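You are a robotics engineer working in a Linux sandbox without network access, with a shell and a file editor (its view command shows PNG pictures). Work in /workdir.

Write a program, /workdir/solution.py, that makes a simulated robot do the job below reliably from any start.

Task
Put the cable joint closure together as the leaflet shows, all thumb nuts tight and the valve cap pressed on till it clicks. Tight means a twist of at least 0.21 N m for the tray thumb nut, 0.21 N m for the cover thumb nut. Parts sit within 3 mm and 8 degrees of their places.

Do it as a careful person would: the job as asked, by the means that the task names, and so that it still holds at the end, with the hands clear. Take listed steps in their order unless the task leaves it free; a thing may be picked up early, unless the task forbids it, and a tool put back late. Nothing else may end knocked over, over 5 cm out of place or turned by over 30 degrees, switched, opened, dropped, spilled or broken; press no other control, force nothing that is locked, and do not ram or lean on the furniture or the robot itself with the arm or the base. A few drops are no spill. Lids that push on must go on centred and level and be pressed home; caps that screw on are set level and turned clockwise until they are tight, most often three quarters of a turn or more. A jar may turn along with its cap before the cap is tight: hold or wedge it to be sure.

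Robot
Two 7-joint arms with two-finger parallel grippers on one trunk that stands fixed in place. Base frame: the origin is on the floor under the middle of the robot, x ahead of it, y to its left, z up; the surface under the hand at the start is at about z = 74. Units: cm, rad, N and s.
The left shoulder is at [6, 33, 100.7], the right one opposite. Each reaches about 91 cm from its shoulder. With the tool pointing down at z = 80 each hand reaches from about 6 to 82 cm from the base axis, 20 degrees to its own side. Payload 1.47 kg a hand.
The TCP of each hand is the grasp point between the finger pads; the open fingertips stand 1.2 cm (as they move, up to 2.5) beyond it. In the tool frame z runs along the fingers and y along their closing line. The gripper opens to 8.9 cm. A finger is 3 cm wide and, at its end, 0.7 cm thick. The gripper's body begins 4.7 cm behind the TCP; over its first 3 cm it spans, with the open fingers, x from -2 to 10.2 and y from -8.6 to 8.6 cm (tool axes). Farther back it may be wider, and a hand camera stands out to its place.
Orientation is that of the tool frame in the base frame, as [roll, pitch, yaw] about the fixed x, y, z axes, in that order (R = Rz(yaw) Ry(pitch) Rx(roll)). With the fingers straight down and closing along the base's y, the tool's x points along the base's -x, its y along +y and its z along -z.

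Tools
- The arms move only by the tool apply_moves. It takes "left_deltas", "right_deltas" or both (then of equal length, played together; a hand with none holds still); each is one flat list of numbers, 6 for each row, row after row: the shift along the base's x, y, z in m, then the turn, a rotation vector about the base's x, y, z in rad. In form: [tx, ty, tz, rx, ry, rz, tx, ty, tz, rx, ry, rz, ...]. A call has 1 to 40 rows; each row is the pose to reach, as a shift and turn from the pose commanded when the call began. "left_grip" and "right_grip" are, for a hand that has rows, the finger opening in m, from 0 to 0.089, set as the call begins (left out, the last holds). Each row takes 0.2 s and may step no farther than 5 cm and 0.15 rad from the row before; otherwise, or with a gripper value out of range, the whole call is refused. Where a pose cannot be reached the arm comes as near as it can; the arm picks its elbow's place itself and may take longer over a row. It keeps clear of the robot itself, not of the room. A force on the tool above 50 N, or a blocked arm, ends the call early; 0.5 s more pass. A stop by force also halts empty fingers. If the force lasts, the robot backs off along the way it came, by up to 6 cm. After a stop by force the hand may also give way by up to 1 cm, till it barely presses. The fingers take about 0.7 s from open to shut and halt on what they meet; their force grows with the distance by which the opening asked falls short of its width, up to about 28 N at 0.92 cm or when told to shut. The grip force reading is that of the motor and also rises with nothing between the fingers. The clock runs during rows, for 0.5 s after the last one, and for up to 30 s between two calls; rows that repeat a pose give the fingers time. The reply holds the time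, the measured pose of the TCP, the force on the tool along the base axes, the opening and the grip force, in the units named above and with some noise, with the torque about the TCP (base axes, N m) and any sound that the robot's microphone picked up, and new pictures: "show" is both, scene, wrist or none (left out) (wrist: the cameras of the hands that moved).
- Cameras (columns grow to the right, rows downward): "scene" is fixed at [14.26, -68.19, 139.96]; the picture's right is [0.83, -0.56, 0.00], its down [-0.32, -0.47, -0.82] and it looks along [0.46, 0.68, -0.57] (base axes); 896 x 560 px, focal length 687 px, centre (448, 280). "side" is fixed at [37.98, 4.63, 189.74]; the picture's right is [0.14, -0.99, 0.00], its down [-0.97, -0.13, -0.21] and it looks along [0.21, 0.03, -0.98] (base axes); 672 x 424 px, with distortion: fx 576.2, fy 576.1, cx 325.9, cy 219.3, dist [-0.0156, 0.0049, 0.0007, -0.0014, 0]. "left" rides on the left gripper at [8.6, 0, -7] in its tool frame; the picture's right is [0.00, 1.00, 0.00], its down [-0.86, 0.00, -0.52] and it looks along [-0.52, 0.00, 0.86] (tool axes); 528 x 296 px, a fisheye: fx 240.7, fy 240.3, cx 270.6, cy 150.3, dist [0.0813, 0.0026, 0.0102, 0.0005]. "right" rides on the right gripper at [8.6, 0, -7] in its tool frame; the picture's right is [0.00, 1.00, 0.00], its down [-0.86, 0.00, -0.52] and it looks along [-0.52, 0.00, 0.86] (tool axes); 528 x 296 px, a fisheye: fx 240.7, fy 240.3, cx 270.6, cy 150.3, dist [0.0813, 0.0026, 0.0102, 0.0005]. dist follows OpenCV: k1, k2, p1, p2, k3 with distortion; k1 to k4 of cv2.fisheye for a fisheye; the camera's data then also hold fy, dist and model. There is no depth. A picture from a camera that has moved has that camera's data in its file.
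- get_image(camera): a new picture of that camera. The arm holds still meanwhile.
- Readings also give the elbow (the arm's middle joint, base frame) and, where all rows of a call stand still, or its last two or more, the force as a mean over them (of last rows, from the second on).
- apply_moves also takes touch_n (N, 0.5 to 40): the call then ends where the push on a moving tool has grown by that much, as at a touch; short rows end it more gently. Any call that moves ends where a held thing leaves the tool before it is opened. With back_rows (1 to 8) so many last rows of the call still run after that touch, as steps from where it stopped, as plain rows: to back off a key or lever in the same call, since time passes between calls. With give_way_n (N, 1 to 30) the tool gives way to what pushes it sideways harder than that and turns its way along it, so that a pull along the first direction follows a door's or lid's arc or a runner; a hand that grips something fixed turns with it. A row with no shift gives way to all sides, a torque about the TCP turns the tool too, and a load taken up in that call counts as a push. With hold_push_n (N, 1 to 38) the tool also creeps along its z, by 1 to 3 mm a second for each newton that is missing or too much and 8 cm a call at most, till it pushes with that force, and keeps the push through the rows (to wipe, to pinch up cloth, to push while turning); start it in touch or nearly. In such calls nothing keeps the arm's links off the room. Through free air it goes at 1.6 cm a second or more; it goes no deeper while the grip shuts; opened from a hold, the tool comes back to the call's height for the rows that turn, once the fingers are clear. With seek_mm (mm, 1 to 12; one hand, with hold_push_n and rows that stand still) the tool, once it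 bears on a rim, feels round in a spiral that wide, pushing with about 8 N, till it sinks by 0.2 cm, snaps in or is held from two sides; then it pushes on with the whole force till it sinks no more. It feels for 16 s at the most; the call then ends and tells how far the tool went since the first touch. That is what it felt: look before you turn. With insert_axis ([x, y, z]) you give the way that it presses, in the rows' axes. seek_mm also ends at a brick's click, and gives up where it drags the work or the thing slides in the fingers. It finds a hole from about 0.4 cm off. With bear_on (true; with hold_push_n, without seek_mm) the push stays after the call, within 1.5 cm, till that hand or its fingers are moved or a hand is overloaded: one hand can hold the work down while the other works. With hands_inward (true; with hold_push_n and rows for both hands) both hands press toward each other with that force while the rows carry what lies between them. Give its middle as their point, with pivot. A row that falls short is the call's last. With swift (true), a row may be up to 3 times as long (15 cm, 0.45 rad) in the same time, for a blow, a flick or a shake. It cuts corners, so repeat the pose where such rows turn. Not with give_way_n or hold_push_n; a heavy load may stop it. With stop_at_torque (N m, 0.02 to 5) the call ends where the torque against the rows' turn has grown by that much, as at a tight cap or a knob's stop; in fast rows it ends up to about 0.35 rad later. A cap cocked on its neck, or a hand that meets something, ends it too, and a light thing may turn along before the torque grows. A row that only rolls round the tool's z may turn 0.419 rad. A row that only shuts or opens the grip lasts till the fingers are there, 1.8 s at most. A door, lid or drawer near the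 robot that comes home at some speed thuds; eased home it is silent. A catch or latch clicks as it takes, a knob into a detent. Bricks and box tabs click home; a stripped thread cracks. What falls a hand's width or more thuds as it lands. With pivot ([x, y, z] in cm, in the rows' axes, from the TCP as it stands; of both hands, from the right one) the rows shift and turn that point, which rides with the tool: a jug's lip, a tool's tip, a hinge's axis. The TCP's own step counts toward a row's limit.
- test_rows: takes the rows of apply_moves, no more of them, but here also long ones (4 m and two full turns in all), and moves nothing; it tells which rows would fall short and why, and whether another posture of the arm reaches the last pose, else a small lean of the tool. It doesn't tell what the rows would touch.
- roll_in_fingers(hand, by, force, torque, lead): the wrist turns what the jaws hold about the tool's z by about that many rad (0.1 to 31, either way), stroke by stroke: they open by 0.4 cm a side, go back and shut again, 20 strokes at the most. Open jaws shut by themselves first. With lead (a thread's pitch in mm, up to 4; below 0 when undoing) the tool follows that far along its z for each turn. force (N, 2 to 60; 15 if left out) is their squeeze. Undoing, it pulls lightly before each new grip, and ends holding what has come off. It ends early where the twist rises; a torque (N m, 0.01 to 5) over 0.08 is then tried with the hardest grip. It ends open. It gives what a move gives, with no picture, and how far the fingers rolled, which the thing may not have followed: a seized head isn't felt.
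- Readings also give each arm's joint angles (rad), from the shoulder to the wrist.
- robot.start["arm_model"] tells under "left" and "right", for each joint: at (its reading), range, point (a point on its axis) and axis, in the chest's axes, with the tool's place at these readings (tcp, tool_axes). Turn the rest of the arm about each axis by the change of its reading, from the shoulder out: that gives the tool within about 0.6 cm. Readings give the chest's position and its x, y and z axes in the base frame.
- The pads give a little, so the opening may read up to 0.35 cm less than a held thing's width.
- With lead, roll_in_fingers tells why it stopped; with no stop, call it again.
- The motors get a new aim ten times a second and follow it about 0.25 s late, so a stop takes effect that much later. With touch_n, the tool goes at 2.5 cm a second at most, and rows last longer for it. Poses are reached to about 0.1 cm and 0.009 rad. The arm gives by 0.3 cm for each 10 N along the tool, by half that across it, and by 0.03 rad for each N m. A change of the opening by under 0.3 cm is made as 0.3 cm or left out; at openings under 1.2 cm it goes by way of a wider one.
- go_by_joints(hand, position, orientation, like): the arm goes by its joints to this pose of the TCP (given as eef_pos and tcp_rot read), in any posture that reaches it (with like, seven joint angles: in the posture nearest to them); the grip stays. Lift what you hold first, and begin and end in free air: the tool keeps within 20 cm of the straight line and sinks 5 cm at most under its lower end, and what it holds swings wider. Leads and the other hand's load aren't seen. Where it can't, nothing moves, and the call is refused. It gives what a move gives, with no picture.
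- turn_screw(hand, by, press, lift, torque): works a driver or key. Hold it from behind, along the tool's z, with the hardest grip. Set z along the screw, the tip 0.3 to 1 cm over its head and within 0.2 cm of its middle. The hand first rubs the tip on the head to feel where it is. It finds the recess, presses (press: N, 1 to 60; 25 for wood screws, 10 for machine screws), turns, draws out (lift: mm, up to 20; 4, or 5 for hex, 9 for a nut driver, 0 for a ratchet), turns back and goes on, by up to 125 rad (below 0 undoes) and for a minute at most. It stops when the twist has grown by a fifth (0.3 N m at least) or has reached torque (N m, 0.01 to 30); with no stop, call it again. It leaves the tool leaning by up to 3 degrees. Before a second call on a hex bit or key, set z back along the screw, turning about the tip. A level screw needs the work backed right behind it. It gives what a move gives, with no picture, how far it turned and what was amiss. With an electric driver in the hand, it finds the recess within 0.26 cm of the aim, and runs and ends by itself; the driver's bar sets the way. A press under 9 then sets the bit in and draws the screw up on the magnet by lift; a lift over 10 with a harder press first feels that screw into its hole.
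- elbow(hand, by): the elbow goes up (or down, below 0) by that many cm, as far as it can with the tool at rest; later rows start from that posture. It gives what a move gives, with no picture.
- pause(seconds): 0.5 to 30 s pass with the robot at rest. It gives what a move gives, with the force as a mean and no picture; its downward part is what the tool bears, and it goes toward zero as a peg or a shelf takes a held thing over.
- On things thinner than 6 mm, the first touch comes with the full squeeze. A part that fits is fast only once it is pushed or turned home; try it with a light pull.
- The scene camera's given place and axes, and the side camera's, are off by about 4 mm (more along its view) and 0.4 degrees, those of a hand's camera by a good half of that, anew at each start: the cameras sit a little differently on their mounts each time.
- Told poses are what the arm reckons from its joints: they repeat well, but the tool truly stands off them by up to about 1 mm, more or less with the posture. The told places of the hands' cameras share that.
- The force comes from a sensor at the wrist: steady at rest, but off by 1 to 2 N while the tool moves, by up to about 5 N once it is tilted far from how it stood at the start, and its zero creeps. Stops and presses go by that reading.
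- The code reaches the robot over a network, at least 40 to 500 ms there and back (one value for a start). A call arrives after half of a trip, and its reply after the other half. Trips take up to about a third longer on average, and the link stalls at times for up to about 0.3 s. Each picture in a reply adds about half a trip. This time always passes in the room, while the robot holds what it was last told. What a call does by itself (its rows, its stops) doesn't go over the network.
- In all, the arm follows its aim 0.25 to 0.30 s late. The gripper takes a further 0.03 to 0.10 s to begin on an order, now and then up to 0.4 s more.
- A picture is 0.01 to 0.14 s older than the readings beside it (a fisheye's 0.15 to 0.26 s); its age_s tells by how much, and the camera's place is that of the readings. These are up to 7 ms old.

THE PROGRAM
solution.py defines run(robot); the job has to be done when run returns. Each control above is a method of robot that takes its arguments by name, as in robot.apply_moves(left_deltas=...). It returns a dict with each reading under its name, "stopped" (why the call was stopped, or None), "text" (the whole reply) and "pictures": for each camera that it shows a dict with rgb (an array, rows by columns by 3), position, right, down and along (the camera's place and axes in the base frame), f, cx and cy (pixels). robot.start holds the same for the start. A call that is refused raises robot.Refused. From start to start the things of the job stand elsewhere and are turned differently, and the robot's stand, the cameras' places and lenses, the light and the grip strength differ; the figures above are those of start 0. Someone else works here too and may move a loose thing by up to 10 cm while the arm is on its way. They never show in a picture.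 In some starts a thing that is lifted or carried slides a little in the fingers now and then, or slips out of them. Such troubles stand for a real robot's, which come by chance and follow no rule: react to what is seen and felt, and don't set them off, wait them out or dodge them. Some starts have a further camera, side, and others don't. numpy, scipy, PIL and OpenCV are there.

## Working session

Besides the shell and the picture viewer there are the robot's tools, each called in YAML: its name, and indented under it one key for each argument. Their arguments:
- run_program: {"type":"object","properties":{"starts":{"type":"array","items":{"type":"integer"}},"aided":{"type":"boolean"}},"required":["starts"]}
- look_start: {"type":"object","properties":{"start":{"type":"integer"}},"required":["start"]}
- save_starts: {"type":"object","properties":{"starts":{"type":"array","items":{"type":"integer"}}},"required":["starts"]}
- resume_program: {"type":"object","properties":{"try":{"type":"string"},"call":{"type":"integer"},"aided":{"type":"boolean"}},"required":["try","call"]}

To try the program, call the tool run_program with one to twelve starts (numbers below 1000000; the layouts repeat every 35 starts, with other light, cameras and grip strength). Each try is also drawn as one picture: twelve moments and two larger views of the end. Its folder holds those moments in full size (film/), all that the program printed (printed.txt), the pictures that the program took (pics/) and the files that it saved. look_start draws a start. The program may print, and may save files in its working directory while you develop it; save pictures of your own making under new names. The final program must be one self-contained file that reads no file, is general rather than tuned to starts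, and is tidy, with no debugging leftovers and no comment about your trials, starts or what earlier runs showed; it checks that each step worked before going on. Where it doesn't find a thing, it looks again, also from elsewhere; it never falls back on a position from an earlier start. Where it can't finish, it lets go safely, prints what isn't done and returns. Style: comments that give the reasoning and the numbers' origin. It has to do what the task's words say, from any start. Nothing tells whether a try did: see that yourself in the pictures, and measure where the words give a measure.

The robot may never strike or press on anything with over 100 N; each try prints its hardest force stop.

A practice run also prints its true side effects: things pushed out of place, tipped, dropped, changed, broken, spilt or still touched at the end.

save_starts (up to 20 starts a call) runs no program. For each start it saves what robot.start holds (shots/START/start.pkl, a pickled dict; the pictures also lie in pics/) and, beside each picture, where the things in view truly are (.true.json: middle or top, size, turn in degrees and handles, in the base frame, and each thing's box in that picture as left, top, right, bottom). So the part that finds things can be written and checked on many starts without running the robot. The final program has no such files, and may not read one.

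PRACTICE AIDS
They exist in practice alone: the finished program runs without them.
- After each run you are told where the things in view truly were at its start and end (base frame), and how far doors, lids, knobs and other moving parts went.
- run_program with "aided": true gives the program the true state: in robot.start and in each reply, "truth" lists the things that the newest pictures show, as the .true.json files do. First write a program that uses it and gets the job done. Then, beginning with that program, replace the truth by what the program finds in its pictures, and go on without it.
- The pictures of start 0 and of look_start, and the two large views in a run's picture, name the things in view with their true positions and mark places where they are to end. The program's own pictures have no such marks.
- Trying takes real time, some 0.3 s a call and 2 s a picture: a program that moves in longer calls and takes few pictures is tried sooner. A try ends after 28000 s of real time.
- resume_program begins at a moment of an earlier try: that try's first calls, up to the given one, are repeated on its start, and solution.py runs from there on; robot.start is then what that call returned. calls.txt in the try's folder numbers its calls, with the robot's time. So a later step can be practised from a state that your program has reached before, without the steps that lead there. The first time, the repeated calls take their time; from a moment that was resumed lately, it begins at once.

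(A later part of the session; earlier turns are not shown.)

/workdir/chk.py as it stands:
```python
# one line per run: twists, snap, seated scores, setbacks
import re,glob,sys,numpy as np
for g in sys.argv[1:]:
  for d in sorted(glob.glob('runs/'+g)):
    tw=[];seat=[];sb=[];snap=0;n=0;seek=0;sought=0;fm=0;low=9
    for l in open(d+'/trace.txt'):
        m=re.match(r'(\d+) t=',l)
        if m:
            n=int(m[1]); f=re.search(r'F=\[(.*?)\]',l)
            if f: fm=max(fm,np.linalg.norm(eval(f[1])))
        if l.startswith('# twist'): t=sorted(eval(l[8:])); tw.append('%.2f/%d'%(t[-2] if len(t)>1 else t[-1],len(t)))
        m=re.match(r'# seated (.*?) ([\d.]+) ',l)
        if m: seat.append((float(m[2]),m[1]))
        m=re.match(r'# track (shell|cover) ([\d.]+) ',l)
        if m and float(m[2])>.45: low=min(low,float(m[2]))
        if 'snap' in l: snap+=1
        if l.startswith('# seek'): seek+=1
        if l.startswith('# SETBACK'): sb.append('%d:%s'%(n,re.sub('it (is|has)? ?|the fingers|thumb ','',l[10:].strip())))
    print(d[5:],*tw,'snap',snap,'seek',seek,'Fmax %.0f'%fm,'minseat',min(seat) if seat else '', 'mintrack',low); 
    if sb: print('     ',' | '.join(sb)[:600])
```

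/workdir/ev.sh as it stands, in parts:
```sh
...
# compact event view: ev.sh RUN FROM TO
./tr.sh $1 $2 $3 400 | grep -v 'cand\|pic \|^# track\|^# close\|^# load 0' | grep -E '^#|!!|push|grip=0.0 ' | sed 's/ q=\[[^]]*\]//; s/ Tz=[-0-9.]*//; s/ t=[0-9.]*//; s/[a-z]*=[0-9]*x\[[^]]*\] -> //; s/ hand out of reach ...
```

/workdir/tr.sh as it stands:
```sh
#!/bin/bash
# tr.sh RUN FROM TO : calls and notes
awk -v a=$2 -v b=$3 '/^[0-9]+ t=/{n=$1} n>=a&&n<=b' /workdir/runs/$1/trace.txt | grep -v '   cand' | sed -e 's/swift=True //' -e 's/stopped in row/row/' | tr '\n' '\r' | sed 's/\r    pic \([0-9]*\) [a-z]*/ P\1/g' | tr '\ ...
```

run_program:
  starts: [287,288,289,290,293,295,296,297,298,299,300,302]

```text
start 287: the program ran to its end; ended at 1147 s after 407 calls; force stops 0; side effects: none; picture: runs/020_start287/film.png
truly, at the start (base frame, cm): closure shell middle [54.7, -11.8, 77.7], turned -85.0 degrees; cable seal middle [36.3, 1.7, 75.7], turned -56.0 degrees; blanking seal middle [74.3, -16.3, 75.7], turned -108.0 degrees; blanking seal middle [67.3, 0.2, 75.7], turned 166.0 degrees; cable seal middle [68.3, -13.6, 75.7], turned 114.0 degrees; desiccant cartridge middle [32.4, -15.8, 76.3], turned -5.0 degrees; earth link middle [69.9, -26.4, 76.0], turned -52.0 degrees; splice tray middle [43.7, -41.7, 74.5], turned -14.0 degrees; splice tray middle [76.7, -36.9, 74.5], turned -3.0 degrees; splice tray middle [52.2, -52.4, 74.5], turned 8.0 degrees; splice tray middle [56.3, -32.0, 74.5], turned -3.0 degrees; tray lid middle [74.0, -49.5, 75.2], turned -11.0 degrees; closure cover middle [54.5, 26.6, 76.1], turned -21.0 degrees; tray thumb nut middle [74.1, 13.8, 74.8], turned 85.0 degrees; cover thumb nut middle [66.4, 10.8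, 74.8], turned 5.0 degrees; cover thumb nut middle [48.2, 10.0, 74.8], turned -24.0 degrees
truly, at the end (base frame, cm): closure shell middle [54.6, -11.8, 77.7], turned -85.0 degrees; cable seal middle [58.0, -24.5, 78.1], turned -85.0 degrees; blanking seal middle [53.4, -24.9, 78.1], turned -85.0 degrees; blanking seal middle [55.8, 1.4, 78.1], turned 95.0 degrees; cable seal middle [51.2, 1.0, 78.1], turned 95.0 degrees; desiccant cartridge middle [53.8, -2.0, 77.1], turned 0.0 degrees; earth link middle [55.5, -21.5, 76.8], turned -85.0 degrees; splice tray middle [54.7, -11.7, 75.7], turned 95.0 degrees; splice tray middle [54.7, -11.8, 76.7], turned 95.0 degrees; splice tray middle [54.7, -11.9, 77.7], turned 95.0 degrees; splice tray middle [54.6, -11.7, 78.7], turned 95.0 degrees; tray lid middle [54.6, -11.8, 79.4], turned 95.0 degrees; closure cover middle [54.7, -11.9, 81.9], turned -85.0 degrees; tray thumb nut middle [54.6, -11.8, 80.4], turned 32.0 degrees; cover thumb nut middle [48.8, -21.3, 81.3], turned -21.0 degrees; cover thumb nut middle [47.3, -3.4, 81.3], turned -45.0 degrees
green tray: it is not home yet
green tray: the fingers did not close on it
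green tray: the fingers did not close on it
green tray: the fingers did not close on it

start 288: the program ran to its end; ended at 1247 s after 375 calls; force stops 6, the hardest at 50 N; side effects: none; picture: runs/020_start288/film.png
truly, at the start (base frame, cm): closure shell middle [57.1, 11.9, 77.7], turned -90.0 degrees; cable seal middle [43.1, 16.3, 75.7], turned 72.0 degrees; blanking seal middle [66.1, -8.7, 75.7], turned 153.0 degrees; blanking seal middle [38.3, -6.2, 75.7], turned -88.0 degrees; cable seal middle [65.7, 46.2, 75.7], turned 104.0 degrees; desiccant cartridge middle [72.7, 7.1, 76.3], turned 13.0 degrees; earth link middle [54.8, -38.7, 76.0], turned -19.0 degrees; splice tray middle [55.6, -19.3, 74.5], turned -9.0 degrees; splice tray middle [82.4, -18.1, 74.5], turned 17.0 degrees; splice tray middle [50.9, -30.2, 74.5], turned -11.0 degrees; splice tray middle [54.1, -8.3, 74.5], turned -7.0 degrees; tray lid middle [73.3, -31.4, 75.2], turned 0.0 degrees; closure cover middle [45.2, 45.2, 76.1], turned -6.0 degrees; tray thumb nut middle [61.2, 32.3, 74.8], turned 98.0 degrees; cover thumb nut middle [86.4, 40.3, 74.8], turned 135.0 degrees; cover thumb nut middle [42.9, 22.1, 74.8], turned 75.0 degrees
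truly, at the end (base frame, cm): closure shell middle [47.1, 13.6, 77.7], turned -68.0 degrees; cable seal middle [39.9, 24.8, 78.1], turned 112.0 degrees; blanking seal middle [49.9, 0.7, 78.1], turned 112.0 degrees; blanking seal middle [44.2, 26.6, 78.1], turned -68.0 degrees; cable seal middle [54.2, 2.5, 78.1], turned 112.0 degrees; desiccant cartridge middle [43.3, 22.7, 77.1], turned -1.0 degrees; earth link middle [50.9, 4.6, 76.8], turned -67.0 degrees; splice tray middle [47.0, 13.7, 75.7], turned 113.0 degrees; splice tray middle [47.1, 13.7, 76.7], turned 112.0 degrees; splice tray middle [47.1, 13.7, 77.7], turned 112.0 degrees; splice tray middle [47.2, 13.6, 78.7], turned -68.0 degrees; tray lid middle [47.2, 13.6, 79.4], turned 112.0 degrees; closure cover middle [47.2, 13.6, 81.9], turned -68.0 degrees; tray thumb nut middle [47.1, 13.6, 80.4], turned -118.0 degrees; cover thumb nut middle [93.6, 58.1, 74.8], turned -108.0 degrees; cover thumb nut middle [35.7, 20.4, 74.8], turned 91.0 degrees
tray thumb nut: it is not where it was
cover thumb nut: it is not where it was
cover thumb nut: it is not where it was
cover thumb nut: the left hand met something
cover thumb nut: the left hand met something
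cover thumb nut: the left hand met something
cover thumb nut: the left hand met something
cover thumb nut: the left hand met something
cover thumb nut: the left hand met something
cover thumb nut: the left hand met something
cover thumb nut: the left hand met something
cover thumb nut: the left hand met something
cover thumb nut: the left hand met something
cover thumb nut: the left hand met something
cover thumb nut: the left hand met something
cover thumb nut: the left hand met something
Stopped: the cover thumb nut would not go to its place.
Not fitted: cover thumb nut, cover thumb nut, cover thumb nut, valve cap.

start 289: the program ran to its end; ended at 1118 s after 395 calls; force stops 0; side effects: none; picture: runs/020_start289/film.png
truly, at the start (base frame, cm): closure shell middle [56.5, 8.7, 77.7], turned -90.0 degrees; cable seal middle [80.3, 32.0, 75.7], turned -141.0 degrees; blanking seal middle [73.6, 13.8, 75.7], turned 174.0 degrees; blanking seal middle [69.7, -11.5, 75.7], turned -107.0 degrees; cable seal middle [70.9, -4.1, 75.7], turned 29.0 degrees; desiccant cartridge middle [71.3, -17.8, 76.3], turned 88.0 degrees; earth link middle [35.5, -13.6, 76.0], turned 162.0 degrees; splice tray middle [45.3, -25.7, 74.5], turned -5.0 degrees; splice tray middle [69.6, -24.0, 74.5], turned 3.0 degrees; splice tray middle [46.3, -39.7, 74.5], turned -126.0 degrees; splice tray middle [57.4, -12.6, 74.5], turned 178.0 degrees; tray lid middle [66.5, -38.2, 75.2], turned 4.0 degrees; closure cover middle [57.3, 44.6, 76.1], turned 4.0 degrees; tray thumb nut middle [68.3, 1.7, 74.8], turned 30.0 degrees; cover thumb nut middle [30.4, 13.1, 74.8], turned -152.0 degrees; cover thumb nut middle [39.8, 16.0, 74.8], turned 175.0 degrees
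truly, at the end (base frame, cm): closure shell middle [56.3, 8.7, 77.7], turned -90.0 degrees; cable seal middle [58.6, -4.3, 78.1], turned 90.0 degrees; blanking seal middle [58.6, 21.7, 78.1], turned -90.0 degrees; blanking seal middle [54.0, -4.3, 78.1], turned -90.0 degrees; cable seal middle [54.0, 21.7, 78.1], turned 90.0 degrees; desiccant cartridge middle [56.4, 18.5, 77.1], turned 117.0 degrees; earth link middle [56.3, -1.1, 76.8], turned 90.0 degrees; splice tray middle [56.4, 8.8, 75.7], turned 90.0 degrees; splice tray middle [56.4, 8.7, 76.7], turned 90.0 degrees; splice tray middle [56.4, 8.7, 77.7], turned -90.0 degrees; splice tray middle [56.2, 8.8, 78.7], turned -90.0 degrees; tray lid middle [56.3, 8.7, 79.4], turned 90.0 degrees; closure cover middle [56.4, 8.7, 81.9], turned -90.0 degrees; tray thumb nut middle [56.3, 8.7, 80.4], turned 36.0 degrees; cover thumb nut middle [62.9, 17.7, 81.3], turned -151.0 degrees; cover thumb nut middle [49.7, -0.3, 81.3], turned -162.0 degrees
cartridge: it is not home yet
green tray: it slipped out of the fingers
green tray: it slipped out of the fingers

start 290: the program ran to its end; ended at 991 s after 343 calls; force stops 0; side effects: none; picture: runs/020_start290/film.png
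truly, at the start (base frame, cm): closure shell middle [55.6, -9.1, 77.7], turned -91.0 degrees; cable seal middle [34.9, 8.3, 75.7], turned -119.0 degrees; blanking seal middle [70.5, -14.8, 75.7], turned 148.0 degrees; blanking seal middle [65.3, -26.7, 75.7], turned -115.0 degrees; cable seal middle [68.2, -3.8, 75.7], turned -171.0 degrees; desiccant cartridge middle [73.1, -54.4, 76.3], turned 12.0 degrees; earth link middle [40.3, -18.3, 76.0], turned 113.0 degrees; splice tray middle [53.8, -39.7, 74.5], turned -12.0 degrees; splice tray middle [71.5, -39.6, 74.5], turned -4.0 degrees; splice tray middle [50.1, -57.1, 74.5], turned -122.0 degrees; splice tray middle [54.3, -29.8, 74.5], turned 7.0 degrees; tray lid middle [71.7, -47.6, 75.2], turned 2.0 degrees; closure cover middle [69.7, 28.5, 76.1], turned 8.0 degrees; tray thumb nut middle [70.3, 9.1, 74.8], turned 121.0 degrees; cover thumb nut middle [41.5, -4.4, 74.8], turned -9.0 degrees; cover thumb nut middle [44.0, 18.6, 74.8], turned -122.0 degrees
truly, at the end (base frame, cm): closure shell middle [55.5, -9.2, 77.7], turned -90.0 degrees; cable seal middle [53.3, 3.8, 78.1], turned -90.0 degrees; blanking seal middle [53.2, -22.1, 78.1], turned 90.0 degrees; blanking seal middle [57.9, 3.8, 78.1], turned -90.0 degrees; cable seal middle [57.8, -22.2, 78.1], turned 90.0 degrees; desiccant cartridge middle [55.6, 0.6, 77.1], turned 72.0 degrees; earth link middle [55.6, -19.0, 76.8], turned 90.0 degrees; splice tray middle [55.6, -9.2, 75.7], turned 90.0 degrees; splice tray middle [55.6, -9.1, 76.7], turned 90.0 degrees; splice tray middle [55.6, -9.2, 77.7], turned -90.0 degrees; splice tray middle [55.6, -9.1, 78.7], turned 90.0 degrees; tray lid middle [55.6, -9.1, 79.4], turned 90.0 degrees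; closure cover middle [55.7, -9.3, 81.9], turned -90.0 degrees; tray thumb nut middle [55.5, -9.2, 80.4], turned 92.0 degrees; cover thumb nut middle [62.1, -18.2, 81.3], turned -43.0 degrees; cover thumb nut middle [49.0, -0.2, 81.3], turned -150.0 degrees

start 293: the program ran to its end; ended at 1338 s after 462 calls; force stops 0; side effects: none; picture: runs/020_start293/film.png
truly, at the start (base frame, cm): closure shell middle [56.0, 1.0, 77.7], turned -90.0 degrees; cable seal middle [42.7, 2.6, 75.7], turned 23.0 degrees; blanking seal middle [64.7, -18.3, 75.7], turned 82.0 degrees; blanking seal middle [41.9, -8.9, 75.7], turned 73.0 degrees; cable seal middle [67.6, 13.4, 75.7], turned 142.0 degrees; desiccant cartridge middle [50.6, -44.4, 76.3], turned -168.0 degrees; earth link middle [40.2, -36.5, 76.0], turned 147.0 degrees; splice tray middle [54.1, -30.3, 74.5], turned 2.0 degrees; splice tray middle [75.8, -27.8, 74.5], turned -1.0 degrees; splice tray middle [53.5, -37.5, 74.5], turned -1.0 degrees; splice tray middle [45.6, -19.7, 74.5], turned 18.0 degrees; tray lid middle [72.3, -41.0, 75.2], turned 37.0 degrees; closure cover middle [61.7, 34.5, 76.1], turned -4.0 degrees; tray thumb nut middle [81.9, 30.7, 74.8], turned 84.0 degrees; cover thumb nut middle [65.6, 19.6, 74.8], turned 158.0 degrees; cover thumb nut middle [42.1, 19.6, 74.8], turned 147.0 degrees
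truly, at the end (base frame, cm): closure shell middle [55.9, 1.0, 77.7], turned -90.0 degrees; cable seal middle [53.5, 13.9, 78.1], turned 91.0 degrees; blanking seal middle [53.7, -12.0, 78.1], turned 89.0 degrees; blanking seal middle [58.1, 14.0, 78.1], turned 91.0 degrees; cable seal middle [58.3, -12.0, 78.1], turned 91.0 degrees; desiccant cartridge middle [55.8, 10.7, 77.1], turned -143.0 degrees; earth link middle [56.0, -8.7, 76.8], turned 90.0 degrees; splice tray middle [56.0, 1.0, 75.7], turned 90.0 degrees; splice tray middle [56.0, 1.0, 76.7], turned -90.0 degrees; splice tray middle [55.9, 0.9, 77.7], turned 90.0 degrees; splice tray middle [56.0, 1.0, 78.7], turned 90.0 degrees; tray lid middle [56.0, 1.0, 79.4], turned 90.0 degrees; closure cover middle [56.0, 1.0, 81.9], turned -89.0 degrees; tray thumb nut middle [55.9, 1.0, 80.4], turned -33.0 degrees; cover thumb nut middle [62.6, -8.0, 81.3], turned 132.0 degrees; cover thumb nut middle [49.2, 9.9, 81.3], turned 118.0 degrees
cable seal: it has slid in the fingers
cartridge: it has slid in the fingers
earth link: it slipped out of the fingers
orange tray: it slipped out of the fingers
orange tray: it has slid in the fingers
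tray thumb nut: it slipped out of the fingers

start 295: the program ran to its end; ended at 2300 s after 606 calls; force stops 12, the hardest at 50 N; side effects: none; picture: runs/020_start295/film.png
truly, at the start (base frame, cm): closure shell middle [57.4, 9.1, 77.7], turned -87.0 degrees; cable seal middle [69.7, 21.3, 75.7], turned -127.0 degrees; blanking seal middle [74.1, -7.7, 75.7], turned -82.0 degrees; blanking seal middle [44.3, -1.0, 75.7], turned -108.0 degrees; cable seal middle [71.3, 15.1, 75.7], turned -70.0 degrees; desiccant cartridge middle [61.6, -33.1, 76.3], turned -115.0 degrees; earth link middle [71.8, 4.8, 76.0], turned -52.0 degrees; splice tray middle [49.2, -21.4, 74.5], turned 12.0 degrees; splice tray middle [82.2, -15.4, 74.5], turned 178.0 degrees; splice tray middle [49.2, -34.8, 74.5], turned 138.0 degrees; splice tray middle [54.0, -11.4, 74.5], turned -5.0 degrees; tray lid middle [66.0, -25.9, 75.2], turned -11.0 degrees; closure cover middle [55.0, 44.7, 76.1], turned 0.0 degrees; tray thumb nut middle [66.0, 30.9, 74.8], turned -30.0 degrees; cover thumb nut middle [51.9, 29.2, 74.8], turned -60.0 degrees; cover thumb nut middle [80.8, 37.6, 74.8], turned -140.0 degrees
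truly, at the end (base frame, cm): closure shell middle [50.0, 5.9, 77.7], turned -60.0 degrees; cable seal middle [41.4, 16.0, 78.1], turned -60.0 degrees; blanking seal middle [54.6, -6.5, 78.1], turned -60.0 degrees; blanking seal middle [45.4, 18.4, 78.1], turned -60.0 degrees; cable seal middle [58.6, -4.1, 78.1], turned -60.0 degrees; desiccant cartridge middle [45.0, 14.4, 77.1], turned -26.0 degrees; earth link middle [55.0, -2.6, 76.8], turned -60.0 degrees; splice tray middle [50.0, 6.0, 75.7], turned 120.0 degrees; splice tray middle [50.1, 5.9, 76.7], turned -60.0 degrees; splice tray middle [50.0, 6.0, 77.7], turned -60.0 degrees; splice tray middle [50.0, 6.0, 78.7], turned -60.0 degrees; tray lid middle [50.0, 6.0, 79.4], turned 120.0 degrees; closure cover middle [41.2, 40.9, 76.1], turned -3.0 degrees; tray thumb nut middle [66.5, 30.9, 74.8], turned -30.0 degrees; cover thumb nut middle [51.9, 29.2, 74.8], turned -60.0 degrees; cover thumb nut middle [98.6, 57.0, 74.8], turned -168.0 degrees
orange tray: it has slid in the fingers
tray thumb nut: it is not where it was
tray thumb nut: the left hand met something
tray thumb nut: the left arm fell short
tray thumb nut: the left arm fell short
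tray thumb nut: the left arm fell short
tray thumb nut: the left hand met something
tray thumb nut: the left arm fell short
tray thumb nut: the left hand met something
tray thumb nut: the left arm fell short
tray thumb nut: the left hand met something
tray thumb nut: the left hand met something
tray thumb nut: the left arm fell short
tray thumb nut: the left arm fell short
tray thumb nut: the left arm fell short
Stopped: the tray thumb nut would not go to its place.
Not fitted: tray thumb nut, cover, cover thumb nut, cover thumb nut, cover thumb nut, cover thumb nut, valve cap.

start 296: the program ran to its end; ended at 1204 s after 400 calls; force stops 0; side effects: none; picture: runs/020_start296/film.png
truly, at the start (base frame, cm): closure shell middle [56.0, -6.4, 77.7], turned -90.0 degrees; cable seal middle [70.1, -8.2, 75.7], turned 26.0 degrees; blanking seal middle [75.8, -27.0, 75.7], turned 8.0 degrees; blanking seal middle [44.5, -15.8, 75.7], turned 87.0 degrees; cable seal middle [51.7, 13.0, 75.7], turned -79.0 degrees; desiccant cartridge middle [73.0, -19.7, 76.3], turned 19.0 degrees; earth link middle [43.2, -50.3, 76.0], turned -140.0 degrees; splice tray middle [50.1, -33.2, 74.5], turned -3.0 degrees; splice tray middle [70.5, -34.0, 74.5], turned -2.0 degrees; splice tray middle [53.1, -42.3, 74.5], turned 6.0 degrees; splice tray middle [50.7, -25.0, 74.5], turned 4.0 degrees; tray lid middle [70.3, -43.9, 75.2], turned -4.0 degrees; closure cover middle [53.1, 30.2, 76.1], turned 9.0 degrees; tray thumb nut middle [67.8, 5.9, 74.8], turned 31.0 degrees; cover thumb nut middle [66.4, 12.8, 74.8], turned 28.0 degrees; cover thumb nut middle [37.8, 1.6, 74.8], turned 22.0 degrees
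truly, at the end (base frame, cm): closure shell middle [56.0, -6.6, 77.7], turned -91.0 degrees; cable seal middle [58.1, -19.6, 78.1], turned 89.0 degrees; blanking seal middle [53.6, -19.5, 78.1], turned 89.0 degrees; cable seal middle [53.9, 6.4, 78.1], turned -91.0 degrees; desiccant cartridge middle [56.2, 3.2, 77.1], turned 48.0 degrees; earth link middle [55.9, -16.4, 76.8], turned -91.0 degrees; splice tray middle [56.1, -6.5, 75.7], turned 89.0 degrees; splice tray middle [56.0, -6.5, 76.7], turned 89.0 degrees; splice tray middle [56.1, -6.5, 77.7], turned 89.0 degrees; splice tray middle [56.0, -6.5, 78.7], turned 89.0 degrees; tray lid middle [56.0, -6.5, 79.4], turned 89.0 degrees; closure cover middle [56.1, -6.7, 81.9], turned -91.0 degrees; tray thumb nut middle [56.0, -6.6, 80.4], turned -1.0 degrees; cover thumb nut middle [49.5, 2.5, 81.3], turned -2.0 degrees; cover thumb nut middle [62.5, -15.7, 81.3], turned -44.0 degrees; cover thumb nut middle [62.7, 2.3, 81.3], turned -86.0 degrees
blanking seal: it is not where it was
brown tray: it has slid in the fingers
cover thumb nut: it is not home yet

start 297: the program ran to its end; ended at 928 s after 357 calls; force stops 0; side effects: none; picture: runs/020_start297/film.png
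truly, at the start (base frame, cm): closure shell middle [56.0, 11.0, 77.7], turned -90.0 degrees; cable seal middle [63.3, 32.8, 75.7], turned -165.0 degrees; blanking seal middle [70.4, -4.3, 75.7], turned 29.0 degrees; blanking seal middle [44.2, 4.2, 75.7], turned -82.0 degrees; cable seal middle [70.4, 27.6, 75.7], turned -77.0 degrees; desiccant cartridge middle [81.1, -18.5, 76.3], turned -41.0 degrees; earth link middle [36.8, 0.1, 76.0], turned -62.0 degrees; splice tray middle [53.7, -19.5, 74.5], turned -1.0 degrees; splice tray middle [70.0, -17.1, 74.5], turned 0.0 degrees; splice tray middle [44.7, -31.4, 74.5], turned 94.0 degrees; splice tray middle [51.2, -8.5, 74.5], turned -1.0 degrees; tray lid middle [74.5, -27.5, 75.2], turned 31.0 degrees; closure cover middle [60.2, 47.9, 76.1], turned 10.0 degrees; tray thumb nut middle [70.3, 1.4, 74.8], turned -51.0 degrees; cover thumb nut middle [42.7, 15.8, 74.8], turned -162.0 degrees; cover thumb nut middle [71.2, 32.7, 74.8], turned -131.0 degrees
truly, at the end (base frame, cm): closure shell middle [55.9, 11.0, 77.7], turned -90.0 degrees; cable seal middle [53.5, 24.0, 78.1], turned -90.0 degrees; blanking seal middle [53.7, -2.1, 78.1], turned 90.0 degrees; blanking seal middle [58.1, 24.0, 78.1], turned -89.0 degrees; cable seal middle [58.3, -2.0, 78.1], turned -88.0 degrees; desiccant cartridge middle [55.9, 20.8, 77.1], turned 49.0 degrees; earth link middle [56.0, 1.2, 76.8], turned -90.0 degrees; splice tray middle [55.9, 11.0, 75.7], turned 90.0 degrees; splice tray middle [55.9, 11.1, 76.7], turned 90.0 degrees; splice tray middle [55.9, 11.0, 77.7], turned 90.0 degrees; splice tray middle [55.9, 11.0, 78.7], turned 90.0 degrees; tray lid middle [55.9, 11.0, 79.4], turned 90.0 degrees; closure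 cover middle [55.9, 11.0, 81.9], turned -89.0 degrees; tray thumb nut middle [55.9, 11.0, 80.4], turned -84.0 degrees; cover thumb nut middle [62.4, 20.0, 81.3], turned 19.0 degrees; cover thumb nut middle [49.2, 19.9, 81.3], turned -164.0 degrees
green tray: it slipped out of the fingers

start 298: the program ran to its end; ended at 1332 s after 483 calls; force stops 0; side effects: none; picture: runs/020_start298/film.png
truly, at the start (base frame, cm): closure shell middle [62.7, -2.8, 77.7], turned -92.0 degrees; cable seal middle [48.6, -7.6, 75.7], turned -64.0 degrees; blanking seal middle [74.0, -20.0, 75.7], turned 103.0 degrees; blanking seal middle [65.1, -24.1, 75.7], turned -176.0 degrees; cable seal middle [47.5, -19.4, 75.7], turned 25.0 degrees; desiccant cartridge middle [42.1, -49.4, 76.3], turned -82.0 degrees; earth link middle [39.3, -9.0, 76.0], turned -170.0 degrees; splice tray middle [52.8, -30.6, 74.5], turned -19.0 degrees; splice tray middle [67.5, -55.3, 74.5], turned -166.0 degrees; splice tray middle [47.5, -40.8, 74.5], turned -2.0 degrees; splice tray middle [79.0, -34.1, 74.5], turned 178.0 degrees; tray lid middle [73.7, -43.5, 75.2], turned -16.0 degrees; closure cover middle [56.9, 33.2, 76.1], turned 179.0 degrees; tray thumb nut middle [73.8, 18.5, 74.8], turned 24.0 degrees; cover thumb nut middle [45.7, 7.9, 74.8], turned 176.0 degrees; cover thumb nut middle [65.4, 18.7, 74.8], turned 135.0 degrees
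truly, at the end (base frame, cm): closure shell middle [62.6, -2.6, 77.7], turned -160.0 degrees; cable seal middle [73.9, 4.0, 78.1], turned -160.0 degrees; blanking seal middle [49.5, -5.0, 78.1], turned 20.0 degrees; blanking seal middle [75.6, -0.3, 78.1], turned -160.0 degrees; cable seal middle [51.2, -9.3, 78.1], turned 21.0 degrees; desiccant cartridge middle [71.8, 0.8, 77.1], turned -92.0 degrees; earth link middle [53.3, -5.9, 76.8], turned 20.0 degrees; splice tray middle [62.7, -2.6, 75.7], turned 20.0 degrees; splice tray middle [62.7, -2.6, 76.7], turned -160.0 degrees; splice tray middle [62.6, -2.6, 77.7], turned 20.0 degrees; splice tray middle [62.6, -2.6, 78.7], turned -160.0 degrees; tray lid middle [62.6, -2.6, 79.4], turned 20.0 degrees; closure cover middle [62.7, -2.7, 81.9], turned -160.0 degrees; tray thumb nut middle [62.6, -2.6, 80.4], turned -80.0 degrees; cover thumb nut middle [51.8, 0.5, 81.3], turned 149.0 degrees; cover thumb nut middle [56.4, -11.9, 81.3], turned 78.0 degrees
Stopped: the cover thumb nut would not go to its place.
Not fitted: cover thumb nut, valve cap.

start 299: the program ran to its end; ended at 1233 s after 460 calls; force stops 0; side effects: none; picture: runs/020_start299/film.png
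truly, at the start (base frame, cm): closure shell middle [54.0, 8.4, 77.7], turned 96.0 degrees; cable seal middle [66.3, 10.1, 75.7], turned 180.0 degrees; blanking seal middle [74.4, -7.8, 75.7], turned -144.0 degrees; blanking seal middle [68.1, 2.7, 75.7], turned -154.0 degrees; cable seal middle [72.0, 12.8, 75.7], turned -110.0 degrees; desiccant cartridge middle [55.2, -26.5, 76.3], turned 21.0 degrees; earth link middle [72.4, -19.4, 76.0], turned -21.0 degrees; splice tray middle [70.3, -46.4, 74.5], turned 155.0 degrees; splice tray middle [59.2, -18.7, 74.5], turned -5.0 degrees; splice tray middle [45.3, -34.7, 74.5], turned -51.0 degrees; splice tray middle [44.0, -16.9, 74.5], turned -113.0 degrees; tray lid middle [68.1, -32.3, 75.2], turned -6.0 degrees; closure cover middle [67.8, 42.9, 76.1], turned -169.0 degrees; tray thumb nut middle [67.9, 22.0, 74.8], turned 176.0 degrees; cover thumb nut middle [38.6, -2.4, 74.8], turned 153.0 degrees; cover thumb nut middle [45.7, 27.9, 74.8], turned 55.0 degrees
truly, at the end (base frame, cm): closure shell middle [54.0, 8.4, 77.7], turned 96.0 degrees; cable seal middle [50.4, 21.1, 78.1], turned -84.0 degrees; blanking seal middle [54.9, 21.6, 78.1], turned -85.0 degrees; blanking seal middle [53.0, -4.7, 78.1], turned -84.0 degrees; cable seal middle [57.6, -4.2, 78.1], turned -84.0 degrees; desiccant cartridge middle [55.0, -1.3, 77.1], turned 55.0 degrees; earth link middle [53.0, 18.1, 76.8], turned -84.0 degrees; splice tray middle [54.0, 8.5, 75.7], turned -84.0 degrees; splice tray middle [54.0, 8.5, 76.7], turned 96.0 degrees; splice tray middle [54.0, 8.5, 77.7], turned 96.0 degrees; splice tray middle [54.0, 8.5, 78.7], turned -84.0 degrees; tray lid middle [54.0, 8.5, 79.4], turned 96.0 degrees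; closure cover middle [54.1, 8.4, 81.9], turned 96.0 degrees; tray thumb nut middle [54.0, 8.4, 80.4], turned 154.0 degrees; cover thumb nut middle [59.6, 18.1, 81.3], turned -143.0 degrees; cover thumb nut middle [46.5, 16.7, 81.3], turned -1.0 degrees
blanking seal: it has slid in the fingers
cable seal: it is not home yet
earth link: it is not home yet
earth link: it is not home yet
brown tray: it has slid in the fingers
brown tray: it slipped out of the fingers

start 300: the program ran to its end; ended at 957 s after 344 calls; force stops 0; side effects: none; picture: runs/020_start300/film.png
truly, at the start (base frame, cm): closure shell middle [37.4, 1.1, 77.7], turned 150.0 degrees; cable seal middle [69.6, 5.6, 75.7], turned -158.0 degrees; blanking seal middle [66.0, -4.3, 75.7], turned 55.0 degrees; blanking seal middle [63.7, -14.6, 75.7], turned 97.0 degrees; cable seal middle [60.6, -10.0, 75.7], turned 68.0 degrees; desiccant cartridge middle [61.5, -20.5, 76.3], turned 3.0 degrees; earth link middle [60.9, 2.9, 76.0], turned -173.0 degrees; splice tray middle [44.1, -27.7, 74.5], turned -8.0 degrees; splice tray middle [73.8, -27.1, 74.5], turned 19.0 degrees; splice tray middle [46.0, -41.1, 74.5], turned 118.0 degrees; splice tray middle [45.7, -17.2, 74.5], turned 178.0 degrees; tray lid middle [73.5, -38.4, 75.2], turned 15.0 degrees; closure cover middle [68.7, 40.0, 76.1], turned 0.0 degrees; tray thumb nut middle [56.5, 11.2, 74.8], turned -95.0 degrees; cover thumb nut middle [64.9, 27.6, 74.8], turned 114.0 degrees; cover thumb nut middle [69.0, 14.8, 74.8], turned 96.0 degrees
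truly, at the end (base frame, cm): closure shell middle [37.3, 1.1, 77.7], turned 150.0 degrees; cable seal middle [24.9, 5.5, 78.1], turned 151.0 degrees; blanking seal middle [47.5, -7.3, 78.1], turned 151.0 degrees; blanking seal middle [27.2, 9.6, 78.1], turned 150.0 degrees; cable seal middle [49.8, -3.2, 78.1], turned 150.0 degrees; desiccant cartridge middle [45.9, -3.7, 77.1], turned 3.0 degrees; earth link middle [28.8, 5.9, 76.8], turned 150.0 degrees; splice tray middle [37.4, 1.2, 75.7], turned -30.0 degrees; splice tray middle [37.4, 1.2, 76.7], turned -30.0 degrees; splice tray middle [37.4, 1.1, 77.7], turned 150.0 degrees; splice tray middle [37.4, 1.1, 78.7], turned 151.0 degrees; tray lid middle [37.4, 1.1, 79.4], turned -29.0 degrees; closure cover middle [37.5, 1.1, 81.9], turned -30.0 degrees; tray thumb nut middle [37.3, 1.1, 80.4], turned -125.0 degrees; cover thumb nut middle [26.2, -0.2, 81.3], turned 54.0 degrees; cover thumb nut middle [32.7, 11.3, 81.3], turned 60.0 degrees

start 302: the program ran to its end; ended at 716 s after 208 calls; force stops 0; side effects: none; picture: runs/020_start302/film.png
truly, at the start (base frame, cm): closure shell middle [58.6, -8.6, 77.7], turned -89.0 degrees; cable seal middle [43.4, -10.5, 75.7], turned 178.0 degrees; blanking seal middle [73.4, -10.5, 75.7], turned -111.0 degrees; blanking seal middle [74.2, -23.7, 75.7], turned -140.0 degrees; cable seal middle [45.6, -3.0, 75.7], turned -149.0 degrees; desiccant cartridge middle [77.1, -53.3, 76.3], turned 22.0 degrees; earth link middle [64.0, -28.3, 76.0], turned 89.0 degrees; splice tray middle [30.7, -12.4, 74.5], turned -88.0 degrees; splice tray middle [68.3, -39.5, 74.5], turned 7.0 degrees; splice tray middle [56.6, -57.3, 74.5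], turned 1.0 degrees; splice tray middle [41.5, -34.2, 74.5], turned -46.0 degrees; tray lid middle [71.0, -47.5, 75.2], turned 0.0 degrees; closure cover middle [62.5, 29.0, 76.1], turned 9.0 degrees; tray thumb nut middle [54.4, 10.5, 74.8], turned -17.0 degrees; cover thumb nut middle [73.1, -5.2, 74.8], turned 45.0 degrees; cover thumb nut middle [43.5, 12.1, 74.8], turned 62.0 degrees
truly, at the end (base frame, cm): closure shell middle [58.6, -8.6, 77.7], turned -89.0 degrees; cable seal middle [56.2, 4.4, 78.1], turned 91.0 degrees; blanking seal middle [56.5, -21.7, 78.1], turned -90.0 degrees; blanking seal middle [60.8, 4.4, 78.1], turned -89.0 degrees; cable seal middle [61.0, -21.6, 78.1], turned 91.0 degrees; desiccant cartridge middle [58.6, 1.1, 77.1], turned -38.0 degrees; earth link middle [58.8, -18.5, 76.8], turned 91.0 degrees; splice tray middle [58.7, -8.7, 75.7], turned -89.0 degrees; splice tray middle [68.3, -39.5, 74.5], turned 7.0 degrees; splice tray middle [56.6, -57.3, 74.5], turned 1.0 degrees; splice tray middle [41.5, -34.2, 74.5], turned -46.0 degrees; tray lid middle [71.0, -47.5, 75.2], turned 0.0 degrees; closure cover middle [62.5, 29.0, 76.1], turned 9.0 degrees; tray thumb nut middle [54.4, 10.5, 74.8], turned -17.0 degrees; cover thumb nut middle [73.1, -5.2, 74.8], turned 45.0 degrees; cover thumb nut middle [43.5, 12.1, 74.8], turned 62.0 degrees
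blue tray: it is not home yet
blue tray: the fingers did not close on it
blue tray: the fingers did not close on it
blue tray: the fingers did not close on it
blue tray: the fingers did not close on it
blue tray: the fingers did not close on it
blue tray: the fingers did not close on it
blue tray: the fingers did not close on it
blue tray: the fingers did not close on it
blue tray: the fingers did not close on it
blue tray: the fingers did not close on it
blue tray: the fingers did not close on it
blue tray: the fingers did not close on it
blue tray: the fingers did not close on it
Stopped: the blue tray would not go to its place.
Not fitted: blue tray, orange tray, green tray, brown tray, tray lid, tray thumb nut, cover, cover thumb nut, cover thumb nut, cover thumb nut, cover thumb nut, valve cap.
```

```bash
cd /workdir; python3 chk.py '020*' | cut -c1-330; ./tr.sh 020_start302 98 125 400 | sed 's/ q=\[[^]]*\]//; s/ Tz=[-0-9.]*//; s/ t=[0-9.]*//' | grep -v 'elbow' | cut -c1-180
```

```text
020_start287 0.28/20 0.30/9 0.31/15 0.34/9 0.29/9 snap 1 seek 0 Fmax 28 minseat (0.629, 'cartridge') mintrack 0.737
      124:green tray not home yet | 128:green tray  did not close on it | 136:green tray  did not close on it | 144:green tray  did not close on it
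020_start288 0.28/20 0.29/9 snap 0 seek 0 Fmax 23 minseat (0.718, 'cable seal') mintrack 0.707
      155:tray nut not where was | 275:cover nut not where was | 322:cover nut not where was | 326:cover nut the left hand met something | 330:cover nut the left hand met something | 334:cover nut the left hand met something | 338:cover nut the left hand met something | 342:cover nut the left hand met something | 346:cover nut t
020_start289 0.29/9 0.38/8 0.34/11 0.33/9 0.29/6 snap 1 seek 0 Fmax 30 minseat (0.662, 'earth link') mintrack 0.711
      77:cartridge not home yet | 125:green tray slipped out of  | 141:green tray slipped out of 
020_start290 0.29/12 0.28/6 0.29/7 0.39/5 0.28/8 snap 1 seek 0 Fmax 29 minseat (0.637, 'cartridge') mintrack 0.648
020_start293 0.28/8 0.34/10 0.32/5 0.29/8 0.30/9 snap 1 seek 0 Fmax 29 minseat (0.619, 'cartridge') mintrack 0.638
      36:cable seal slid in  | 80:cartridge slid in  | 104:earth link slipped out of  | 152:orange tray slipped out of  | 194:orange tray slid in  | 253:tray nut slipped out of 
020_start295 snap 0 seek 0 Fmax 21 minseat (0.653, 'earth link') mintrack 0.766
      105:orange tray slid in  | 160:tray nut not where was | 199:tray nut the left hand met something | 242:tray nut the left arm fell short | 285:tray nut the left arm fell short | 325:tray nut the left arm fell short | 340:tray nut the left hand met something | 381:tray nut the left arm fell short | 396:tray nut the left hand
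020_start296 0.29/20 0.32/16 0.29/8 0.31/8 0.31/4 0.31/10 snap 1 seek 0 Fmax 31 minseat (0.661, 'cartridge') mintrack 0.741
      23:blanking seal not where was | 141:brown tray slid in  | 304:cover nut not home yet
020_start297 0.33/10 0.37/6 0.31/14 0.31/11 0.30/9 snap 1 seek 0 Fmax 30 minseat (0.668, 'cartridge') mintrack 0.674
      113:green tray slipped out of 
020_start298 0.23/30 0.30/6 0.33/12 0.28/10 0.30/23 snap 0 seek 0 Fmax 24 minseat (0.651, 'cartridge') mintrack 0.674
020_start299 0.28/10 0.31/9 0.28/7 0.28/18 0.28/7 snap 1 seek 1 Fmax 29 minseat (0.306, 'cable seal') mintrack 0.655
      24:blanking seal slid in  | 54:cable seal not home yet | 124:earth link not home yet | 146:earth link not home yet | 209:brown tray slid in  | 210:brown tray slipped out of 
020_start300 0.29/7 0.37/11 0.29/6 0.35/10 0.31/6 snap 1 seek 1 Fmax 30 minseat (0.647, 'cover') mintrack 0.63
020_start302 snap 0 seek 0 Fmax 29 minseat (0.684, 'earth link') mintrack 0.801
      101:blue tray not home yet | 105:blue tray  did not close on it | 113:blue tray  did not close on it | 124:blue tray  did not close on it | 134:blue tray  did not close on it | 141:blue tray  did not close on it | 149:blue tray  did not close on it | 158:blue tray  did not close on it | 166:blue tray  did not close on it |
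98 touch_n=4.0 right=15x[0.01,-0.0,-6.49,-0.0,0.0,-0.0] -> p=[58.65,-8.74,78.0] F=[-0.2,0.3,0.4] w=5.41 g=28.3 !! row 15 (right hand): touch
# touch blue tray [0.1,0.014,0.41]
99 hold_push_n=6.0 right=8x[0.0,0.0,0.0,0.0,0.0,0.0] -> p=[58.66,-8.71,78.0] F=[-1.2,0.3,5.1] w=5.41 g=27.4
# pressed blue tray [0.114,0.047,0.41] [-1.2,0.3,5.1]
100 right_grip=0.06 right=1x[0.0,0.0,0.0,0.0,0.0,0.0] -> p=[58.64,-8.72,77.99] F=[-0.4,0.0,0.4] w=5.96 g=0.0
101 right=5x[-0.01,0.01,7.0,0.0,0.0,0.0] -> p=[58.54,-8.75,84.72] F=[-0.2,0.0,-0.1] w=5.96 g=0.0 P45
# track shell 0.855 <58.56,-8.68,74.01 y-89.0 t0.2> [0.012,0.024,-0.01]
# seated blue tray 0.885 [0.123,0.056,-0.12] [-0.001,0.001,0.005]
# SETBACK blue tray it is not home yet
# PLAN blue tray 0.000 right True 0.700 <58.62,-8.80,75.09 y-88.7 t0.3> <58.62,-8.79,77.47 y91.3 t179.7> <58.56,-8.67,77.59 y91.0 t179.8> 5.400 <58.56,-8.67,75.21 y-89.0 t0.2>
102 right_grip=0.068 right=5x[0.09,0.01,2.75,-0.0,0.0,0.0] -> p=[58.68,-8.72,87.44] F=[-0.6,0.3,0.4] w=6.76 g=0.1 P46
# track blue tray 0.892 <58.62,-8.82,75.09 y-88.8 t0.3> [0.0,-0.025,0.0]
103 touch_n=6 right=5x[-0.02,-0.07,-6.79,-0.0,-0.0,-0.0] -> p=[58.72,-8.78,80.92] F=[-1.9,-0.6,4.4] w=6.76 g=0.5 P47
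# track blue tray 0.900 <58.67,-8.86,75.09 y-88.7 t0.3> [0.053,-0.037,0.0]
# track blue tray 0.911 <58.66,-8.85,75.09 y-88.7 t0.2> [-0.014,0.013,-0.002]
104 touch_n=4 right=8x[-0.06,-0.06,-3.45,-0.0,0.0,0.0] -> p=[58.59,-8.85,80.81] F=[-1.3,0.3,0.4] w=6.72 g=0.1 !! row 3 (right hand): touch
105 right=2x[0.07,0.04,4.66,-0.0,0.0,0.01] -> p=[58.61,-8.88,85.51] F=[-0.6,0.0,-0.1] w=6.76 g=0.1
# SETBACK blue tray the fingers did not close on it
106 right_grip=0.089 right=15x[0.01,-0.01,0.66,0.01,0.01,3.02] -> p=[58.69,-8.81,86.17] F=[0.0,0.1,0.3] w=8.83 g=0.0 P48
107 right_grip=0.089 right=11x[-0.01,-0.01,-0.01,-0.0,0.0,2.1] -> p=[58.68,-8.8,86.19] F=[-0.5,-0.2,0.2] w=8.83 g=0.1 P49
108 right_grip=0.089 right=11x[-0.01,-0.01,-0.02,0.0,-0.0,2.1] -> p=[58.67,-8.86,86.14] F=[-0.4,-0.1,0.3] w=8.83 g=0.1 P50
# close 0.881 <58.63,-8.71,75.19 y-88.8 t0.1>
# found again blue tray <58.63,-8.71,75.19 y-88.8 t0.1>
# PLAN blue tray 0.000 left True 0.700 <58.63,-8.71,75.19 y-88.8 t0.1> <58.63,-8.71,77.57 y-88.8 t179.9> <58.56,-8.66,77.59 y-89.0 t179.8> 5.400 <58.56,-8.67,75.21 y-89.0 t0.2>
109 right=11x[-14.66,-41.15,11.86,-0.0,-0.0,-2.53] -> p=[43.95,-50.04,98.06] F=[-0.3,0.1,0.3] w=8.83 g=0.1
110 left_grip=0.068 left=15x[14.66,-58.75,-10.44,-0.0,0.0,-1.55] -> p=[58.61,-8.73,87.58] F=[0.5,0.4,0.2] w=6.81 g=0.1 P51
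# track blue tray 0.888 <58.65,-8.58,75.19 y-89.1 t0.1> [0.023,0.123,0.0]
111 touch_n=6 left=5x[0.02,0.14,-6.8,-0.0,0.0,-0.0] -> p=[58.67,-8.61,80.91] F=[-0.6,1.3,2.9] w=6.81 g=0.3 P52
# track blue tray 0.870 <58.67,-8.51,75.19 y-89.1 t0.1> [0.021,0.068,0.0]
# track blue tray 0.906 <58.67,-8.56,75.21 y-89.1 t0.1> [-0.009,-0.045,0.019]
112 touch_n=4 left=8x[0.0,0.04,-3.22,-0.0,0.0,-0.0] -> p=[58.78,-8.64,80.91] F=[-0.1,0.1,1.8] w=6.81 g=0.2 !! row 3 (left hand): touch
113 left=2x[-0.1,0.07,4.68,-0.0,0.0,-0.0] -> p=[58.53,-8.56,85.51] F=[0.4,0.7,-0.2] w=6.81 g=0.0
# SETBACK blue tray the fingers did not close on it
115 left=13x[-14.55,58.55,12.46,0.01,-0.0,1.56] -> p=[43.96,50.08,97.95] F=[0.4,0.5,0.1] w=6.81 g=0.1
116 right_grip=0.089 right=12x[14.68,41.45,-11.78,-0.0,0.0,-1.67] -> p=[58.62,-8.52,86.27] F=[-0.3,-0.3,0.3] w=8.83 g=0.1 P53
117 right_grip=0.089 right=11x[0.01,-0.01,-0.01,-0.0,0.0,2.1] -> p=[58.64,-8.51,86.23] F=[-0.4,0.0,0.2] w=8.83 g=0.1 P54
118 right_grip=0.089 right=11x[0.01,-0.01,0.0,0.0,0.0,2.1] -> p=[58.65,-8.55,86.19] F=[-0.5,0.0,0.3] w=8.83 g=0.1 P55
# close 0.869 <58.63,-8.75,75.20 y91.3 t0.2>
# found again blue tray <58.63,-8.75,75.20 y91.3 t0.2>
# PLAN blue tray 0.000 left True 0.700 <58.63,-8.75,75.20 y91.3 t0.2> <58.52,-3.75,77.58 y-88.7 t179.8> <58.47,-3.67,77.57 y-89.0 t179.8> 5.400 <58.56,-8.67,75.21 y91.0 t0.2>
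120 right=11x[-14.66,-41.45,11.74,-0.0,0.0,-2.53] -> p=[44.03,-50.05,98.02] F=[-0.2,0.2,-0.1] w=8.83 g=0.0
121 left_grip=0.068 left=14x[14.56,-53.79,-10.4,-0.0,0.0,-1.55] -> p=[58.55,-3.73,87.56] F=[0.5,0.6,0.3] w=6.81 g=0.0 P56
# track blue tray 0.885 <58.73,-8.58,75.20 y91.0 t0.2> [0.107,0.168,0.0]
122 touch_n=6 left=5x[0.11,0.17,-6.79,-0.0,-0.0,-0.0] -> p=[58.72,-3.6,80.92] F=[0.0,0.2,2.4] w=6.81 g=0.4 P57
# track blue tray 0.859 <58.71,-8.64,75.20 y91.0 t0.2> [-0.024,-0.066,0.0]
# track blue tray 0.903 <58.72,-8.64,75.20 y91.0 t0.2> [0.011,0.004,0.001]
123 touch_n=4 left=8x[-0.08,-0.05,-3.33,-0.0,0.0,-0.01] -> p=[58.71,-3.57,80.9] F=[0.3,1.0,2.3] w=6.81 g=0.5 !! row 3 (left hand): touch
124 left=2x[-0.05,-0.1,4.69,-0.0,0.0,0.0] -> p=[58.6,-3.74,85.57] F=[0.5,0.4,0.1] w=6.81 g=0.1
# SETBACK blue tray the fingers did not close on it
125 left=12x[-14.64,53.69,12.42,0.0,-0.0,1.55] -> p=[43.9,49.99,97.96] F=[0.5,0.3,0.1] w=6.81 g=0.0
```

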